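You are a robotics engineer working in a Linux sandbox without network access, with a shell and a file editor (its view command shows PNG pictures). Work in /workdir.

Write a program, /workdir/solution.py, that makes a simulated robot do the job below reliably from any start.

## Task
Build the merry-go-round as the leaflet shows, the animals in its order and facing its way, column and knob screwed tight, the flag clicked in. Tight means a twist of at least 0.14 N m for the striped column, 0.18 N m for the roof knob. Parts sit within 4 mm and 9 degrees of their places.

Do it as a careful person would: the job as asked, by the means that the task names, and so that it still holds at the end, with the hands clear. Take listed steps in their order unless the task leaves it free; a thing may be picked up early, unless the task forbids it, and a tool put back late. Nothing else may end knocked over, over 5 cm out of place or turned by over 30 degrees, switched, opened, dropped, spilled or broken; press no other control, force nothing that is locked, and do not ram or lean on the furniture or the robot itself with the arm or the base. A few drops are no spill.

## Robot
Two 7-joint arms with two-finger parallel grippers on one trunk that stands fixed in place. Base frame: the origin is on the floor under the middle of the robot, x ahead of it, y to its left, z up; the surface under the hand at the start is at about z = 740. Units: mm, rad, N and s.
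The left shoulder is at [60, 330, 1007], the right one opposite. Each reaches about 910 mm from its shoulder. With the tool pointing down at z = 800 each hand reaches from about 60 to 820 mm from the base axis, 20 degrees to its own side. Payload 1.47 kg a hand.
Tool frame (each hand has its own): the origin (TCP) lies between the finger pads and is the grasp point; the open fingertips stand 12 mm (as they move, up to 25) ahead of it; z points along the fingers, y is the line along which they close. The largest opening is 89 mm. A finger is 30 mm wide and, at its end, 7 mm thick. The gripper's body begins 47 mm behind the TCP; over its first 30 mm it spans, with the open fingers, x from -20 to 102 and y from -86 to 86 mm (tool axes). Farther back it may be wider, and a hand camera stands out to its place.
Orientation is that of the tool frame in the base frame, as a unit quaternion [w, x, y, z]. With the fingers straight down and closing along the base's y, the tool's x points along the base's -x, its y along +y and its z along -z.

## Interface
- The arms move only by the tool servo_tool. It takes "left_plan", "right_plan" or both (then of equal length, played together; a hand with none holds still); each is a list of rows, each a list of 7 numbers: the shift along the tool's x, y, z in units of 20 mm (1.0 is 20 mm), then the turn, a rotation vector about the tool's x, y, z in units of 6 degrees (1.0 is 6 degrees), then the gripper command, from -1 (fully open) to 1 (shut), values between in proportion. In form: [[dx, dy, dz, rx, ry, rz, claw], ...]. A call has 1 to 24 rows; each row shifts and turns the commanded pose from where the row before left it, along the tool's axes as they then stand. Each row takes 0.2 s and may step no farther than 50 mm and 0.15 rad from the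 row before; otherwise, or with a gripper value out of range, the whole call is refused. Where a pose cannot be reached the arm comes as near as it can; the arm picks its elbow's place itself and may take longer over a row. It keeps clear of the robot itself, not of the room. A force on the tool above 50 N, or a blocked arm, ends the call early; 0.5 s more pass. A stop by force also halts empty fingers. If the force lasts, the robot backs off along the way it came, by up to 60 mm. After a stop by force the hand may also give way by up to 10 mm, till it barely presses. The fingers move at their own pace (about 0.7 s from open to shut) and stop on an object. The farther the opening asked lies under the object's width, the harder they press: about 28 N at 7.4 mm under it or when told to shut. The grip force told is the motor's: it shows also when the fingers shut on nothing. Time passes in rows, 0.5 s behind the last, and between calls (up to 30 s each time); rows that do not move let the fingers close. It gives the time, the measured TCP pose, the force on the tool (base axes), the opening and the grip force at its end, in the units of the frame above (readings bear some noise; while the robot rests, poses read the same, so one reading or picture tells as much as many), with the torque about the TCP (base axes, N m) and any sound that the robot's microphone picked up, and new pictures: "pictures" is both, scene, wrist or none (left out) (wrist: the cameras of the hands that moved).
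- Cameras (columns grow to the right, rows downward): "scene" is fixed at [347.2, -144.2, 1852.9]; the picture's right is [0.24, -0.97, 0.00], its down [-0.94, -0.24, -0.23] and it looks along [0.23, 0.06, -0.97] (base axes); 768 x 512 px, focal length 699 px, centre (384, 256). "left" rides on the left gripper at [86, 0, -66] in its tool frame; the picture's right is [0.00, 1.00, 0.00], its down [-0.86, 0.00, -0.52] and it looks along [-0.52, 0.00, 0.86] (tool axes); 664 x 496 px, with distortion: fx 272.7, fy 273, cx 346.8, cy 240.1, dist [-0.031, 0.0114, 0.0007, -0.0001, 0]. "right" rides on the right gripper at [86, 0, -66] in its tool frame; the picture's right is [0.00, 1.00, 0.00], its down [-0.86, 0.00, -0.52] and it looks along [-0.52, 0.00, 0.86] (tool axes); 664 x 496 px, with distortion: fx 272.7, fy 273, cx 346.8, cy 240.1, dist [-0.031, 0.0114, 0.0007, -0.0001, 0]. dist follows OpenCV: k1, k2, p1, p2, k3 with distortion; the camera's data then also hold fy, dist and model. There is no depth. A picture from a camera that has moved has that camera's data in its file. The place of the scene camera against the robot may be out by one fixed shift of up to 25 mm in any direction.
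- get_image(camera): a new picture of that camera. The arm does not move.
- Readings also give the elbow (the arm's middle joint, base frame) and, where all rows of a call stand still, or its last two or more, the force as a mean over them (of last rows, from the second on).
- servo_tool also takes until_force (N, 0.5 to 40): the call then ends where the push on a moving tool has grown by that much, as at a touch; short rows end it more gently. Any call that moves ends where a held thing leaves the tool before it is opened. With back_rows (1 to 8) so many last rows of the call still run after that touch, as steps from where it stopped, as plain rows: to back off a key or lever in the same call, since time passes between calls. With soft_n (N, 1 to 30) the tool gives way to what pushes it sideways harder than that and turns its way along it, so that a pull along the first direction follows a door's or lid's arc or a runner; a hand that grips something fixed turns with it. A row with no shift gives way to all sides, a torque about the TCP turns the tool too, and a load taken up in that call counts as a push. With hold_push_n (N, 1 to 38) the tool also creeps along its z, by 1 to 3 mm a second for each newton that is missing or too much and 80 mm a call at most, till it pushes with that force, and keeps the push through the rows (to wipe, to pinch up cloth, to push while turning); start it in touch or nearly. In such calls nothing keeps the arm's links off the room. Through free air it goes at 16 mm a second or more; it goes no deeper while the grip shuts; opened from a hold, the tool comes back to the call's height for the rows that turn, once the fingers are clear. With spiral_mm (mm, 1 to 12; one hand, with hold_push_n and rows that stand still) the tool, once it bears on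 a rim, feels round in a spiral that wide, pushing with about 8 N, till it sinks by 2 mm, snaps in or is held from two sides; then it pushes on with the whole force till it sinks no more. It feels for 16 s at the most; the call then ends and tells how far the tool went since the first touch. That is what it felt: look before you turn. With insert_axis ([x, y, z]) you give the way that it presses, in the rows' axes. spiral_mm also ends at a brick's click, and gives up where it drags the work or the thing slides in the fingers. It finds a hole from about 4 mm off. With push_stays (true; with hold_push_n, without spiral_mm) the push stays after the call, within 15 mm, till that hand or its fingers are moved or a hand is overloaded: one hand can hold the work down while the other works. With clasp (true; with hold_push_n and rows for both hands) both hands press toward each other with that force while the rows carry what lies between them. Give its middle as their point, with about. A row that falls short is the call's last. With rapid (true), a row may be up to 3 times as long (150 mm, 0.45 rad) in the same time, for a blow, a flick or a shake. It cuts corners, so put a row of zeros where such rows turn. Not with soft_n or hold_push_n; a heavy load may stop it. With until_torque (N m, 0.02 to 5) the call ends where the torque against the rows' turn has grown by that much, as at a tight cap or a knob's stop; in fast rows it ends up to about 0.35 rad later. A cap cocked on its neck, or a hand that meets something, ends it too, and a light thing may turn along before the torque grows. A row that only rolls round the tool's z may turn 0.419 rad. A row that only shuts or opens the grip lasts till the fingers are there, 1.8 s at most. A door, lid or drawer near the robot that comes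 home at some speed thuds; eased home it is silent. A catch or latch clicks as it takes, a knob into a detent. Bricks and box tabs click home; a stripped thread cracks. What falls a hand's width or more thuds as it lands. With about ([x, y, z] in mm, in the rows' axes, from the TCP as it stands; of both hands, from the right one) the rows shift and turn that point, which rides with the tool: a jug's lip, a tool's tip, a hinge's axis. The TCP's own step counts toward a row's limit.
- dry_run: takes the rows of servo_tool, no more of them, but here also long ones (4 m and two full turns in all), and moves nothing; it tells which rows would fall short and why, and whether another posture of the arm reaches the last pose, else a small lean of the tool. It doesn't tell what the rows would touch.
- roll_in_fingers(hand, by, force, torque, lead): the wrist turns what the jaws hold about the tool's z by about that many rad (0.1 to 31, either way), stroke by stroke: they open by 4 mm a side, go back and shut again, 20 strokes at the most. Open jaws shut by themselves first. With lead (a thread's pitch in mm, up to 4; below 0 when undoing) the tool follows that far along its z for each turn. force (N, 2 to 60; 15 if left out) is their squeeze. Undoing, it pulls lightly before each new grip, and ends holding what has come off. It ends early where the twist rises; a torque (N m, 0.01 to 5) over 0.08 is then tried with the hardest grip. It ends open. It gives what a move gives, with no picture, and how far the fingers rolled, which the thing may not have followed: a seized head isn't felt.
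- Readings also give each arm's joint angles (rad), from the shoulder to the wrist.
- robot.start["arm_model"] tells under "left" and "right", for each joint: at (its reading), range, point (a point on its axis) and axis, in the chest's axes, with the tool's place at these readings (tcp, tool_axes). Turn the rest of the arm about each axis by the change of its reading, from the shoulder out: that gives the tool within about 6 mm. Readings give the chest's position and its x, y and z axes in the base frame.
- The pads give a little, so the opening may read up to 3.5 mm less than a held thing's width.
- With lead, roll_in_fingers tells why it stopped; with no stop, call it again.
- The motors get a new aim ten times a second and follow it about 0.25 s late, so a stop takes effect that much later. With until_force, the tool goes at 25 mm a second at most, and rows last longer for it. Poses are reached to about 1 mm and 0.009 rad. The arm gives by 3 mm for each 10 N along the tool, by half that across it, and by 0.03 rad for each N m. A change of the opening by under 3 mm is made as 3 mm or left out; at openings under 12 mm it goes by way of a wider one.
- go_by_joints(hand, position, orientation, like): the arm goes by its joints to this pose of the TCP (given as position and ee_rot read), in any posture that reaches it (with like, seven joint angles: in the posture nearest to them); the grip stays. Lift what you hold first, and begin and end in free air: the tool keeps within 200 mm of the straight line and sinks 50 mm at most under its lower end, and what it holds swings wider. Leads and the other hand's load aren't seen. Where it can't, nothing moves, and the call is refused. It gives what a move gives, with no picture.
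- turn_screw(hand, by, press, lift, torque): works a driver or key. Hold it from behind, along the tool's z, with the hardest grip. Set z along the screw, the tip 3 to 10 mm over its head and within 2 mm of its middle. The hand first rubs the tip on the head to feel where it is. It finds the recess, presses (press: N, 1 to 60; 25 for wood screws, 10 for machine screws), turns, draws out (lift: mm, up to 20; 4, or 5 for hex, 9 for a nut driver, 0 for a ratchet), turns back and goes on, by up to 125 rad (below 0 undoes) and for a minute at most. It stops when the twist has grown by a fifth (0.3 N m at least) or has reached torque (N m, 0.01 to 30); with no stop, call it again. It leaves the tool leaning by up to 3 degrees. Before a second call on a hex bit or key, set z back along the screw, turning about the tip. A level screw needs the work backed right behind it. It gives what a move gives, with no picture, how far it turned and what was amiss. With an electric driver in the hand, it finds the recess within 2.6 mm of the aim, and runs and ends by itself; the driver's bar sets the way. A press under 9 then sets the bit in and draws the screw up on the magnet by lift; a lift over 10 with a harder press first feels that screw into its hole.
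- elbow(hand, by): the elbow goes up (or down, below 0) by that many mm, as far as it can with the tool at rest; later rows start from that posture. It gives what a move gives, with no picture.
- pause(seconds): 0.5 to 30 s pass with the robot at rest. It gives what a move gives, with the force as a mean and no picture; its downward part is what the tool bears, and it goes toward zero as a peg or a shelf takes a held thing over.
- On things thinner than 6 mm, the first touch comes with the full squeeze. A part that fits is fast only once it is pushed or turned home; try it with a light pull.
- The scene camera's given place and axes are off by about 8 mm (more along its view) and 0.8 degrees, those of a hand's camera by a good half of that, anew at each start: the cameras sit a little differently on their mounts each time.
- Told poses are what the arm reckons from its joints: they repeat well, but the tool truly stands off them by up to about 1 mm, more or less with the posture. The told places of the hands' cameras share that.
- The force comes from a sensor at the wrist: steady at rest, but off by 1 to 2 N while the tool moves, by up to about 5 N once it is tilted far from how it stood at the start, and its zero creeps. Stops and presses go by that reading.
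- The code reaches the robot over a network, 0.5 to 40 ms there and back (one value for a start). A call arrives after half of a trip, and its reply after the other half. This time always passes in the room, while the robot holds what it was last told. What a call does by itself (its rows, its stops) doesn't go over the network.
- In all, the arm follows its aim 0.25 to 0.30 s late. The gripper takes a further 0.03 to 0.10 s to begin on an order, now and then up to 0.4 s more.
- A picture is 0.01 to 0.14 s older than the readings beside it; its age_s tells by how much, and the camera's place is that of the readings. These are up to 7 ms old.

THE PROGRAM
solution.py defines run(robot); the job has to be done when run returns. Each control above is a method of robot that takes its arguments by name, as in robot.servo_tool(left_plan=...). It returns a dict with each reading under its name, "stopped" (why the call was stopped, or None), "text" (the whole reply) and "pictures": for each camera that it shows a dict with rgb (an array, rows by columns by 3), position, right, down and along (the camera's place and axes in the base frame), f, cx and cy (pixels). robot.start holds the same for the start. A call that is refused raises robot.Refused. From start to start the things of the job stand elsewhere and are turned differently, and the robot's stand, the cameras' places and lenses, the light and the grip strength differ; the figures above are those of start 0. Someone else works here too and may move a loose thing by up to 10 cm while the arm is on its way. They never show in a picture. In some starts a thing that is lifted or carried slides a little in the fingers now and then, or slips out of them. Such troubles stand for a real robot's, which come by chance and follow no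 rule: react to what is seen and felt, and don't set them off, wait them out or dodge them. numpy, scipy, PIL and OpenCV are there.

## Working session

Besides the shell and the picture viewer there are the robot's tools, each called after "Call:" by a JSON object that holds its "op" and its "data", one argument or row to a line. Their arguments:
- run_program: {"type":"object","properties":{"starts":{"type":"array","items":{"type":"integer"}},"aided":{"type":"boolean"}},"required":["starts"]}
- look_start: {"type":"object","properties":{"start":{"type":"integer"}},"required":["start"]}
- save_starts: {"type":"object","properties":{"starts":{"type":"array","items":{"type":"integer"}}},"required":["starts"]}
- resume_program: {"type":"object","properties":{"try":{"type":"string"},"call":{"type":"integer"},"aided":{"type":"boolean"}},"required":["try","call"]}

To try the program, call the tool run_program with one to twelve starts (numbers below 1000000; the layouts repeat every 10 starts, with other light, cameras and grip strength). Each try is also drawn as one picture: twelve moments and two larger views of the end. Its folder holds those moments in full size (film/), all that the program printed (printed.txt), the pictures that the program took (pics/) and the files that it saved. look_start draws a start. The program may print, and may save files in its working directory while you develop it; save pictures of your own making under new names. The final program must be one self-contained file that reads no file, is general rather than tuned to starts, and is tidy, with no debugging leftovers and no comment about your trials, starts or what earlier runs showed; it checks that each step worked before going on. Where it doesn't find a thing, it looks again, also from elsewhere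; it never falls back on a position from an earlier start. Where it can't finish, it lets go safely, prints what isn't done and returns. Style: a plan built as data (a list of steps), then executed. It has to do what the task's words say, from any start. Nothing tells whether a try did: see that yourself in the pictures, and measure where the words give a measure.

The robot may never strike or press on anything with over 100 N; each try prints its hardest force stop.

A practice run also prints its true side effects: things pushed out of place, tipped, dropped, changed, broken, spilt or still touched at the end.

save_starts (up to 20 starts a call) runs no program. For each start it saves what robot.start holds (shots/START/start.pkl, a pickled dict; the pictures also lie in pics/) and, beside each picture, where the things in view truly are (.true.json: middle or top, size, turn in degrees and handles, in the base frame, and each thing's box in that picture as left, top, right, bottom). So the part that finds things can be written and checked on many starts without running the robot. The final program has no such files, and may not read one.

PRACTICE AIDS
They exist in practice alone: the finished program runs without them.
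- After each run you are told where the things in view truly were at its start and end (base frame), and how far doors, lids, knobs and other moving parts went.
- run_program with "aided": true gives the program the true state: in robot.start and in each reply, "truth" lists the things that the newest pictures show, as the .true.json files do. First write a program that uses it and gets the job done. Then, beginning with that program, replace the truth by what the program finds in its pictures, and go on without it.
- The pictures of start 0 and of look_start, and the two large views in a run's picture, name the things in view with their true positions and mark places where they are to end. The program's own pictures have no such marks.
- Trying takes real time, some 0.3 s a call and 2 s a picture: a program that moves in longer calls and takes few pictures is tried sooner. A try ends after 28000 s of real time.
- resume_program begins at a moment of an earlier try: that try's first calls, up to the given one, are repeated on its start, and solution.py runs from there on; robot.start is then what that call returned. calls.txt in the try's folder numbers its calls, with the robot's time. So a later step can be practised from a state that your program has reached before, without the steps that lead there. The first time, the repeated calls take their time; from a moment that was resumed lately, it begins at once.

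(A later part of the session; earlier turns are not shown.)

```bash
cd /workdir && ls -la . dev tmp runs shots | head -150
```

```text
.:
total 52
drwxr-xr-x  8 agent agent  4096 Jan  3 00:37 .
drwxr-xr-x 22 root  root   4096 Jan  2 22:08 ..
drwxr-xr-x  2 agent agent  4096 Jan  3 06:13 dev
drwxr-xr-x  2 agent agent  4096 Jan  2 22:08 pics
drwxr-xr-x 33 agent agent  4096 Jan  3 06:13 runs
drwxr-xr-x 12 agent agent  4096 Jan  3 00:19 shots
-rw-r--r--  1 agent agent 12196 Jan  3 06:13 solution.py
drwxr-xr-x  3 agent agent  4096 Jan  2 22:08 start0
drwxr-xr-x  2 agent agent  4096 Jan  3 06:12 tmp

dev:
total 64
drwxr-xr-x 2 agent agent 4096 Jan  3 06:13 .
drwxr-xr-x 8 agent agent 4096 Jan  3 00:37 ..
-rw-r--r-- 1 agent agent 1954 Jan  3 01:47 10_geometry.py
-rw-r--r-- 1 agent agent 3259 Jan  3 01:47 20_mesh.py
-rw-r--r-- 1 agent agent 4148 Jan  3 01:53 25_models.py
-rw-r--r-- 1 agent agent 1535 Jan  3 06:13 30_gripper.py
-rw-r--r-- 1 agent agent 6958 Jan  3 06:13 40_arm.py
-rw-r--r-- 1 agent agent 1968 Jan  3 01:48 animals.txt
-rw-r--r-- 1 agent agent  737 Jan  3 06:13 dbg.py
-rw-r--r-- 1 agent agent 4107 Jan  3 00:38 lib0.py
-rw-r--r-- 1 agent agent 3387 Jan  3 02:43 lib1.py
-rwxr-xr-x 1 agent agent  108 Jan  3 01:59 x.sh
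-rwxr-xr-x 1 agent agent  175 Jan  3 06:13 y.sh

runs:
total 132
drwxr-xr-x 33 agent agent 4096 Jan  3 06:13 .
drwxr-xr-x  8 agent agent 4096 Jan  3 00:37 ..
drwxr-xr-x  3 agent agent 4096 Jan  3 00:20 002_start1
drwxr-xr-x  4 agent agent 4096 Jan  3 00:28 003_start0
drwxr-xr-x  4 agent agent 4096 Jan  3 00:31 004_start0
drwxr-xr-x  4 agent agent 4096 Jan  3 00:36 005_start1
drwxr-xr-x  4 agent agent 4096 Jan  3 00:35 005_start10
drwxr-xr-x  4 agent agent 4096 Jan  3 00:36 005_start2
drwxr-xr-x  4 agent agent 4096 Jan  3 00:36 005_start3
drwxr-xr-x  4 agent agent 4096 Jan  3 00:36 005_start4
drwxr-xr-x  4 agent agent 4096 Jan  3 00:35 005_start5
drwxr-xr-x  4 agent agent 4096 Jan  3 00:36 005_start6
drwxr-xr-x  4 agent agent 4096 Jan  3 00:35 005_start7
drwxr-xr-x  4 agent agent 4096 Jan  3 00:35 005_start8
drwxr-xr-x  4 agent agent 4096 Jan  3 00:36 005_start9
drwxr-xr-x  4 agent agent 4096 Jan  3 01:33 006_start5
drwxr-xr-x  4 agent agent 4096 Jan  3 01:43 007_start5
drwxr-xr-x  4 agent agent 4096 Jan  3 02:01 008_start2
drwxr-xr-x  4 agent agent 4096 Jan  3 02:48 009_start2
drwxr-xr-x  4 agent agent 4096 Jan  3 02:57 010_start2
drwxr-xr-x  4 agent agent 4096 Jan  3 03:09 011_start2
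drwxr-xr-x  4 agent agent 4096 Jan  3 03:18 012_start2
drwxr-xr-x  4 agent agent 4096 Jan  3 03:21 013_start2
drwxr-xr-x  4 agent agent 4096 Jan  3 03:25 014_start2
drwxr-xr-x  4 agent agent 4096 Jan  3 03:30 015_start2
drwxr-xr-x  4 agent agent 4096 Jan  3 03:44 016_start2
drwxr-xr-x  4 agent agent 4096 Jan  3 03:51 017_start2
drwxr-xr-x  4 agent agent 4096 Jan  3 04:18 018_start2
drwxr-xr-x  4 agent agent 4096 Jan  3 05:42 019_start2
drwxr-xr-x  4 agent agent 4096 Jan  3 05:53 020_start2
drwxr-xr-x  4 agent agent 4096 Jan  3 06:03 021_start2
drwxr-xr-x  4 agent agent 4096 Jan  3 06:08 022_start2
drwxr-xr-x  4 agent agent 4096 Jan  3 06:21 023_start2

shots:
total 48
drwxr-xr-x 12 agent agent 4096 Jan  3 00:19 .
drwxr-xr-x  8 agent agent 4096 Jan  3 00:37 ..
drwxr-xr-x  3 agent agent 4096 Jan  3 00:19 0
drwxr-xr-x  3 agent agent 4096 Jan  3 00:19 1
drwxr-xr-x  3 agent agent 4096 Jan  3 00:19 2
drwxr-xr-x  3 agent agent 4096 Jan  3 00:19 3
drwxr-xr-x  3 agent agent 4096 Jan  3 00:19 4
drwxr-xr-x  3 agent agent 4096 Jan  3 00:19 5
drwxr-xr-x  3 agent agent 4096 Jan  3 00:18 6
drwxr-xr-x  3 agent agent 4096 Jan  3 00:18 7
drwxr-xr-x  3 agent agent 4096 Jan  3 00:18 8
drwxr-xr-x  3 agent agent 4096 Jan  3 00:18 9

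tmp:
total 3124
drwxr-xr-x 2 agent agent    4096 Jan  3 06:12 .
drwxr-xr-x 8 agent agent    4096 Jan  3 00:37 ..
-rw-r--r-- 1 agent agent 2790948 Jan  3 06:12 a.png
-rw-r--r-- 1 agent agent  356188 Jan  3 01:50 b.png
-rw-r--r-- 1 agent agent    1800 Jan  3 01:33 ba.py
-rw-r--r-- 1 agent agent     747 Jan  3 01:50 c2.py
-rw-r--r-- 1 agent agent    1794 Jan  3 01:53 c3.py
-rw-r--r-- 1 agent agent    3478 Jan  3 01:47 cal5.py
-rw-r--r-- 1 agent agent    3620 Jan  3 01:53 fit0.py
-rw-r--r-- 1 agent agent     968 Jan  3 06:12 g1.py
-rwxr-xr-x 1 agent agent    1003 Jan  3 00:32 m.py
-rw-r--r-- 1 agent agent     365 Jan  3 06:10 s1.py
-rw-r--r-- 1 agent agent     652 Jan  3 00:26 u.py
-rw-r--r-- 1 agent agent    2202 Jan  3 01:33 v.py
```

```bash
cd /workdir && cat dev/10_geometry.py dev/20_mesh.py dev/25_models.py
```

```text
"""Builds the toy merry-go-round that the leaflet shows.

Every part is known by its shape and colour.  The hand cameras are calibrated on the parts themselves, each part is
measured again right before it is gripped and while it is held, and each step is checked before the next begins.
Lengths are in mm, poses are 4 x 4 matrices in the robot's base frame.
"""
import itertools
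import math
from dataclasses import dataclass, field

import cv2
import numpy as np
from scipy.spatial.transform import Rotation

rad = math.radians
X, Y, Z = np.eye(3)
TABLE_Z = 740.0


# ---------------------------------------------------------------------------------------------------- poses

def unit(v):
    v = np.asarray(v, float)
    return v / np.maximum(np.linalg.norm(v, axis=-1, keepdims=True), 1e-12)


def norm(v):
    return float(np.linalg.norm(v))


def rot(vector):
    return cv2.Rodrigues(np.asarray(vector, float))[0]


def rotvec(matrix):
    return Rotation.from_matrix(matrix[:3, :3]).as_rotvec()


def pose(position=(0, 0, 0), rotation=np.eye(3)):
    T = np.eye(4)
    T[:3, :3], T[:3, 3] = rotation, position
    return T


def inv(T):
    return pose(-T[:3, :3].T @ T[:3, 3], T[:3, :3].T)


def apply(T, points):
    return np.asarray(points, float) @ T[:3, :3].T + T[:3, 3]


def shifted(T, offset):
    return pose(T[:3, 3] + offset, T[:3, :3])


def turned(T, vector, point):
    """T after a turn by the rotation vector about the point."""
    R = rot(vector)
    return pose(point - R @ point, R) @ T


def blend(A, B, share):
    return pose(A[:3, 3] + share * (B[:3, 3] - A[:3, 3]), A[:3, :3] @ rot(share * rotvec(inv(A) @ B)))


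def heading(v):
    return math.atan2(v[1], v[0])


def level(angle):
    return np.array([math.cos(angle), math.sin(angle), 0.0])


def wrap(angle, period=2 * math.pi):
    return (angle + period / 2) % period - period / 2


def angle_between(a, b):
    return math.acos(np.clip(unit(a) @ unit(b), -1, 1))


# ---------------------------------------------------------------------------------------------------- shapes

def lathe(profile, sides=48, phase=0.0):
    """Faces of a body of revolution; the profile (radius, height) runs from the bottom round the outside to the top."""
    angles = (np.arange(sides + 1) + phase) * 2 * math.pi / sides
    rings = [np.c_[r * np.cos(angles), r * np.sin(angles), np.full(sides + 1, z)] for r, z in profile]
    return [np.array([a[k], a[k + 1], b[k + 1], b[k]]) for a, b in zip(rings, rings[1:]) for k in range(sides)]


def bar(profile):
    """Like lathe, with a square section; the profile gives half widths."""
    return lathe([(r * math.sqrt(2), z) for r, z in profile], 4, 0.5)


def slab(outline, thickness):
    """Faces of an outline (x, z; anticlockwise) drawn out along y."""
    near, far = (np.array([(x, y, z) for x, z in outline], float) for y in (-thickness / 2, thickness / 2))
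    return [near, far[::-1]] + [np.array([near[k], near[k - 1], far[k - 1], far[k]]) for k in range(len(near))]


def square_rim(corners):
    """The rim of an upright square hole (corners anticlockwise from above) as edges."""
    corners = np.array(corners, float)
    top = unit(np.cross(corners[2] - corners[0], corners[3] - corners[1]))
    return [(corners[k - 1], corners[k], top, unit(np.cross(Z, corners[k] - corners[k - 1]))) for k in range(4)]


class Shape:
    """A polyhedron, kept as points along its edges (to match with pictures) and as triangles (to see what it hides)."""

    def __init__(self, faces, rims=()):
        sides, triangles, normals = {}, [], []
        for face in faces:
            normal = unit(np.cross(face, np.roll(face, -1, 0)).sum(0))
            keys = [tuple(np.round(p, 3)) for p in face]
            for k in range(len(face)):
                if keys[k - 1] != keys[k]:
                    sides.setdefault(frozenset((keys[k - 1], keys[k])), [face[k - 1], face[k]]).append(normal)
                if k > 1 and len({keys[0], keys[k - 1], keys[k]}) == 3:
                    triangles.append((face[0], face[k - 1], face[k]))
                    normals.append(normal)
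        edges = [(*e[:3], e[-1]) for e in sides.values()]
        samples = []
        for number, (a, b, n1, n2) in enumerate(edges + list(rims)):
            count = max(1, round(norm(b - a) / 1.5))
            samples += [(*(a + (b - a) * (k + 0.5) / count), *unit(b - a), *n1, *n2, number >= len(edges))
                        for k in range(count)]
        samples = np.array(samples)
        self.cloud = samples[np.unique(np.round(samples[:, :3] / 4), axis=0, return_index=True)[1], :3]
        bend = (samples[:, 6:9] * samples[:, 9:12]).sum(1)
        samples, bend = samples[bend < 0.9999], bend[bend < 0.9999]
        self.points, self.tangents, self.normals1, self.normals2 = (samples[:, k:k + 3] for k in (0, 3, 6, 9))
        self.sharp, self.rim = bend < 0.8, samples[:, 12] > 0
        self.triangles, self.normals = np.array(triangles), np.array(normals)
        self.corners = np.unique(np.round(self.triangles.reshape(-1, 3), 3), axis=0)
        self.middle = (self.corners.min(0) + self.corners.max(0)) / 2
        self.radius = float(np.linalg.norm(self.corners - self.middle, axis=1).max())


OUTLINES = {  # side views of the animals: x forward from the square hole, z up from the feet
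    'pony': [(-23.6, 0), (-15.2, 0), (-13, 16), (15.2, 16), (18.2, 0), (26.4, 0), (26.4, 6), (24.8, 20.6), (26.8, 26.6),
             (25.8, 33.6), (28.8, 44.8), (36, 43.2), (38.4, 45.4), (38.8, 48.2), (30.6, 58.6), (27.2, 61.2),
             (23.4, 61.8), (22, 66), (19.8, 66), (19.2, 57.5), (11.6, 40), (-13.4, 40), (-22.4, 37), (-33.4, 33),
             (-35.4, 30), (-35, 16.6), (-32.8, 14.4), (-30, 16), (-28.6, 25), (-26.8, 26.8), (-25.2, 25.4),
             (-23.4, 18)],
    'elephant': [(-23.6, 0), (-10.4, 0), (-10.2, 16), (14.4, 16), (14.6, 0), (25.8, 0), (26, 26.4), (31, 30.4),
                 (38.6, 43.6), (37.8, 58.4), (35.6, 60.6), (33, 59.4), (32, 49.6), (30, 48.8), (26, 51), (22.2, 51),
                 (18.2, 49.8), (13.2, 47), (-9.8, 47), (-16, 46.2), (-21, 43.4), (-25.4, 37.4), (-26.8, 30.6),
                 (-26, 25.6), (-24.2, 22.4)],
    'rabbit': [(-26.2, 0), (-14.6, 0), (-11, 16), (16.2, 16), (19.2, 0), (27.4, 0), (27.2, 5.6), (24, 21.6),
               (23.8, 30.6), (31.6, 32.4), (34.4, 34.8), (34.8, 38.6), (32.6, 43.2), (26.6, 47.6), (21.6, 49.4),
               (18.8, 60), (15, 66.6), (11.5, 65.6), (11.8, 56.6), (14.6, 47.2), (11.4, 39), (5.4, 39.6),
               (-11.6, 43.8), (-19.6, 41.6), (-25.2, 37.6), (-30.4, 37), (-33, 33.6), (-33, 30.2), (-30.4, 27.6),
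               (-26.6, 26.8), (-25.4, 21.6)],
    'lion': [(-24.2, 0), (-14.2, 0), (-12, 16), (15.2, 16), (17.4, 0), (27.2, 0), (26.6, 9.8), (24.6, 24.8),
             (26.8, 31.4), (34, 29.8), (35.4, 33.4), (38.6, 35.4), (39, 41.4), (34, 45.8), (34.6, 52.4), (26, 51.4),
             (24.4, 56.4), (22.4, 57), (19.8, 50.6), (13, 50), (13, 43.6), (7.6, 41.6), (7.4, 37.8), (-16.4, 37.8),
             (-21.6, 36.8), (-26.2, 41.8), (-25.6, 50.2), (-28.6, 53.2), (-32.6, 52.2), (-33.4, 46.8), (-32.2, 40.8),
             (-24.8, 32.2), (-25.4, 25.8), (-23.8, 19.8)],
}

HOLE_RADIUS = 65.5          # of the ring of square holes in the platform
PLATFORM_TOP = 15.0
BELLY = 16.0                # height of an animal's belly over its feet


def base_shape(p=(100, 12, 91, 30, 9, 69.5, 6.5, 72.5, 4, 86.5)):
    R,z1,r2,z2,ra,za,rc,zc,rs,zs=p
    return Shape(lathe([(0, 0), (R, 0), (R, z1), (r2, z2), (0, z2)], 64)
                 + lathe([(ra, z2), (ra, za), (rc, zc), (rs, zc), (rs, zs - 1), (rs - 1, zs), (0, zs)], 24))


def ring_shape(outer, bore, height=8):
    return Shape(lathe([(bore, 0), (outer, 0), (outer, height), (bore, height), (bore, 0)]))


def platform_shape(p=(91, 15, 21, 32.5, 9.4, 65.5, 5.2)):
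    R,zt,rh,zh,rb,H,hh=p
    corners = np.array([(H + x * hh, y * hh, zt) for x, y in ((1, -1), (1, 1), (-1, 1), (-1, -1))])
    rims = [edge for k in range(4) for edge in square_rim(corners @ rot(Z * k * math.pi / 2).T)]
    return Shape(lathe([(rb, 0), (R, 0), (R, zt), (rh, zt), (rh, zh), (rb, zh), (rb, 0)], 64), rims)


def roof_shape(p=(96, 10, 18, 33, 46, 4.75)):
    R,zr,rh,zc,zh,rb=p
    return Shape(lathe([(rb, 0), (R, 0), (R, zr), (rh, zc), (rh, zh), (rb, zh), (rb, 0)], 60))


def column_shape(p=(16, 90, 4, 153)):
    R,h,r,H=p
    return Shape(lathe([(0, 0), (R, 0), (R, h), (r, h), (r, H - 1), (r - 1, H), (0, H)], 32))


def knob_shape(p=(14.8, 21, 11, 26, 3.3)):
    R,h,r,H,rb=p
    return Shape(lathe([(0, 0), (R, 0), (R, h), (r, H), (rb, H), (rb, H - 8), (0, H - 8)], 36))


def pole_shape(p=(5, 9, 36, 44, 114)):
    w,R,z0,z1,H=p
    return Shape(bar([(0, 0), (w, 0), (w, H), (0, H)]) + lathe([(0, z0), (R, z0), (R, z1), (0, z1)], 24))


def flag_shape(p=(2.6, 8, 9.5, 27.5, 61, 42, 60, 33.5)):
    r,R,z0,z1,H,p0,p1,tip=p
    return Shape(lathe([(0, 0), (r, 0), (r, z0), (R, z0), (R, z1), (r, z1), (r, H), (0, H)], 24)
                 + slab([(r, p0), (tip, (p0 + p1) / 2), (r, p1)], 1.5))


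def animal_shape(outline, half=5.25, shift=0):
    x, z = np.array([p for p in outline if abs(p[0]) < 14 and 30 < p[1] < 47.1][::-1]).T
    corners = [(a * half + shift, b * half, np.interp(a * half, x, z)) for a, b in ((1, -1), (1, 1), (-1, 1), (-1, -1))]
    return Shape(slab(outline, 20), square_rim(corners))
```

```bash
cd /workdir && cat dev/30_gripper.py dev/40_arm.py dev/dbg.py dev/y.sh dev/x.sh
```

```text
# ---------------------------------------------------------------------------------------------------- the gripper

FULL_GAP = 88.9


def fingertip(gap):
    """How far the fingertips stand ahead of the TCP: they swing on links of 55 mm."""
    return math.sqrt(55.0 ** 2 - (gap / 2 - 8.9) ** 2) - 30.2


def hand_boxes(gap):
    """Boxes (lowest and highest corner, tool frame) round the hand; the first two are the finger pads."""
    y, tip = gap / 2, fingertip(gap)
    finger = [(15.5, y, y + 7, tip - 40, tip), (9, y + 4, y + 13, tip - 40, tip - 5),
              (14, y, y + 17, tip - 58, tip - 37), (12, y + 10, y + 34, tip - 68, tip - 46),
              (8, 20, 52 + 0.39 * gap, -100, tip - 56), (14, 4, y + 10, -70, tip - 56)]
    boxes = [((-x, min(s * y0, s * y1), z0), (x, max(s * y0, s * y1), z1))
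             for x, y0, y1, z0, z1 in finger for s in (1, -1)]
    return np.array(boxes + [((-21, -47, -80), (28, 47, -47)), ((-34, -54, -160), (38, 54, -74)),
                             ((-58, -22, -130), (-30, 22, -84)), ((68, -16, -96), (104, 16, -54)),
                             ((30, -8, -160), (100, 8, -84)), ((-48, -48, -300), (48, 48, -150))], float)


def box_corners(box):
    return np.array(list(itertools.product(*box.T)))


def box_distances(boxes, points):
    """Distance of each point from each box, below 0 inside."""
    outside = np.abs(points[:, None] - boxes.mean(1)) - (boxes[:, 1] - boxes[:, 0]) / 2
    return np.linalg.norm(np.maximum(outside, 0), axis=2) + np.minimum(outside.max(2), 0)


# ---------------------------------------------------------------------------------------------------- the arms

class Trouble(Exception):
    """A step did not work out; it may be tried again."""


def hand_rotation(facing, tilt=0.0, toward=0.0):
    """The hand pointing down with its camera on the side `facing`, then tilted to point along the heading `toward`."""
    return rot(np.cross(level(toward), Z) * tilt) @ np.c_[level(facing), np.cross(level(facing), Z), -Z]


class Kinematics:
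    """One arm's geometry, used to tell which poses it takes with ease and to sweep it from one to the next."""

    LOW = np.array([-2.9, -1.7, -1.5, 0.25, -2.2, -1.5, -2.85])
    HIGH = np.array([2.9, 1.7, 1.5, 2.44, 2.2, 2.7, 2.85])

    def __init__(self, start, side):
        model, chest = start['arm_model'][side], pose(start['chest position'], np.transpose(start['chest axes']))
        self.at = np.array(model['at'])
        self.points, self.axes = apply(chest, model['point']), unit(np.array(model['axis']) @ chest[:3, :3].T)
        self.tool = chest @ pose(model['tcp'], Rotation.from_matrix(np.transpose(model['tool_axes'])).as_matrix())
        self.shoulder = self.points[0]

    def forward(self, q):
        """Tool poses, and the joints' places and axes, for rows of joint angles."""
        T, points, axes = np.tile(np.eye(4), (len(q), 1, 1)), [], []
        for k in range(7):
            axes.append(T[:, :3, :3] @ self.axes[k])
            points.append(T[:, :3, :3] @ self.points[k] + T[:, :3, 3])
            T[:, :3, :3] = T[:, :3, :3] @ Rotation.from_rotvec(np.outer(q[:, k] - self.at[k], self.axes[k])).as_matrix()
            T[:, :3, 3] = points[-1] - T[:, :3, :3] @ self.points[k]
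        return T @ self.tool, np.stack(points, 1), np.stack(axes, 1)

    def solve(self, poses):
        """Joint angles with the elbow up for each pose, and the strain they mean (inf where it is out of reach)."""
        poses = np.array(poses)
        wrist = poses[:, :3, 3] - 247 * poses[:, :3, 2] - self.shoulder
        q = np.tile([0, 0.2, 0, 1.4, 0, 0.8, 0], (len(poses), 1))
        q[:, 0] = np.arctan2(wrist[:, 1], wrist[:, 0]) * np.sign(self.axes[0, 2])
        pull = 1e-4 * np.array([0, 0, 3, 0, 1, 0, 0])
        for damping in np.geomspace(0.1, 2e-4, 22):
            T, points, axes = self.forward(q)
            turn = Rotation.from_matrix(poses[:, :3, :3] @ T[:, :3, :3].transpose(0, 2, 1)).as_rotvec()
            error = np.c_[(poses[:, :3, 3] - T[:, :3, 3]) / 200, turn]
            J = np.concatenate([np.cross(axes, T[:, None, :3, 3] - points) / 200, axes], 2)
            step = np.linalg.solve(J @ J.transpose(0, 2, 1) + np.diag(pull + damping),
                                   J @ error[..., None] - (pull * q)[..., None])[..., 0]
            q += step / np.maximum(1, np.abs(step).max(1, keepdims=True) / 0.6)
            q[:, :6], q[:, 6] = np.clip(q[:, :6], self.LOW[:6], self.HIGH[:6]), wrap(q[:, 6])
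        strain = ((q[:, 6] / 2.6) ** 4 + (q[:, 4] / 1.6) ** 4 + (q[:, 2] / 1.0) ** 2
                  + (np.maximum(q[:, 3] - 1.9, 0) / 0.6) ** 2 + (np.maximum(-q[:, 5] - 0.9, 0) / 0.6) ** 2)
        reached = (np.linalg.norm(error, axis=1) < 0.004) & (np.abs(q[:, 6]) < self.HIGH[6])
        return q, np.where(reached, strain, np.inf)

    def sweep(self, A, B, qa, qb):
        """Poses from A to B along which the joints turn evenly."""
        shares = np.linspace(0, 1, 3 + int(np.abs(qb - qa).max() / 0.07))
        poses = self.forward(qa + np.outer(shares, qb - qa))[0]
        first, last = inv(poses[0]) @ A, inv(poses[-1]) @ B
        return [T @ blend(first, last, share) for T, share in zip(poses[1:], shares[1:])]


def line(A, B, step=40.0):
    """Poses in a straight line from A (left out) to B."""
    count = max(1, math.ceil(norm(B[:3, 3] - A[:3, 3]) / step), math.ceil(norm(rotvec(inv(A) @ B)) / 0.14))
    return [blend(A, B, (k + 1) / count) for k in range(count)]


class Arm:
    """One arm with its hand: the latest readings, and the calls that move it."""

    def __init__(self, robot, side):
        self.robot, self.side, self.reply = robot, side, robot.start
        self.joints = Kinematics(robot.start, side)
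        self.aim = self.tool                # the commanded pose, from which rows count
        self.claw = 1 - 2 * self.gap / FULL_GAP
        self.mount = np.zeros(6)            # how the camera sits off its told place: shift and turn
        self.load = None                    # the part in the hand ...
        self.hold = np.eye(4)               # ... and its pose in the tool frame

    def read(self, name):
        return np.array(self.reply[f'{self.side}_{name}'], float)

    @property
    def tool(self):
        return pose(self.read('position'), Rotation.from_quat(np.roll(self.read('ee_rot'), -1)).as_matrix())

    @property
    def gap(self):
        return float(self.read('finger_gap'))

    def rows(self, poses):
        steps = [inv(A) @ B for A, B in zip([self.aim] + poses, poses)]
        return [[*(step[:3, 3] / 20).tolist(), *(rotvec(step) / rad(6)).tolist(), self.claw] for step in steps]

    def can_follow(self, poses):
        poses = poses[::-math.ceil(len(poses) / 24)][::-1]
        try:
            return 'fall short' not in self.robot.dry_run(**{f'{self.side}_plan': self.rows(poses)})['text']
        except self.robot.Refused:
            return False

    def follow(self, poses, **options):
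        """Goes through the poses; tells whether it got to the last."""
        poses = [T for A, B in zip([self.aim] + poses, poses) for T in line(A, B, 48)]
        for first in range(0, len(poses), 24):
            part, before = poses[first:first + 24], self.aim
            self.reply = self.robot.servo_tool(**{f'{self.side}_plan': self.rows(part)}, **options)
            arrived = not self.reply['stopped'] and norm(self.tool[:3, 3] - part[-1][:3, 3]) < 6
            if not arrived or 'hold_push_n' in options:
                self.aim = self.tool
                return arrived
            self.aim = blend(part[-1], self.tool, min(0.7, 0.25 + norm(part[-1][:3, 3] - before[:3, 3]) / 400))
        return True

    def shift(self, offset, step=40.0, **options):
        return self.follow(line(self.aim, shifted(self.aim, offset), step), **options)

    def rest(self, rows=3, **options):
        """Stands still, which gives steady readings of the force."""
        self.reply = self.robot.servo_tool(**{f'{self.side}_plan': [[0] * 6 + [self.claw]] * rows}, **options)

    def set_gap(self, gap):
        self.claw = float(np.clip(1 - 2 * gap / FULL_GAP, -1, 1))
        self.rest(1)

    def do(self, control, **arguments):
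        """One of the robot's own routines for this hand."""
        self.reply = getattr(self.robot, control)(hand=self.side, **arguments)
        self.aim = self.tool
        if self.read('grasp_force') < 10:
            self.claw = 1 - 2 * self.gap / FULL_GAP
        return self.reply['text']


import pickle
def log(*a):
    with open('log.txt','a') as f: print(*a,file=f)
def truth(r,name): return [t for t in r.get('truth',[]) if name in t['name']]
def extra(l): return ' | '.join(x.split('; the commanded pose')[0] for x in l['text'].split('\n') if not x.startswith(('left_','right_','chest','time','pictures','truth')) and 'joints allow' not in x)
def say(a,tag=''):
    log(tag,a.side[0],'t',a.reply['time'],a.read('position').tolist(),'F',a.read('contact_force').tolist(),'M',a.read('torque').tolist(),'gap',a.gap,extra(a.reply))
def snap(a,name):
    r=a.robot.get_image(camera=a.side); p=r['pictures'][a.side]
    pickle.dump(dict(p,tool=a.tool,gap=a.gap,side=a.side,truth=r.get('truth')),open(name+'.pkl','wb')); return r
#!/bin/bash
# experiment build on final-style modules: y.sh 10 30 40 <<E
cd /workdir; for n in "$@"; do cat dev/${n}_*.py; done > solution.py; cat dev/dbg.py - >> solution.py
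#!/bin/bash
# experiment build: lib + stdin
cd /workdir; cat dev/10_geometry.py dev/lib1.py - > solution.py
```

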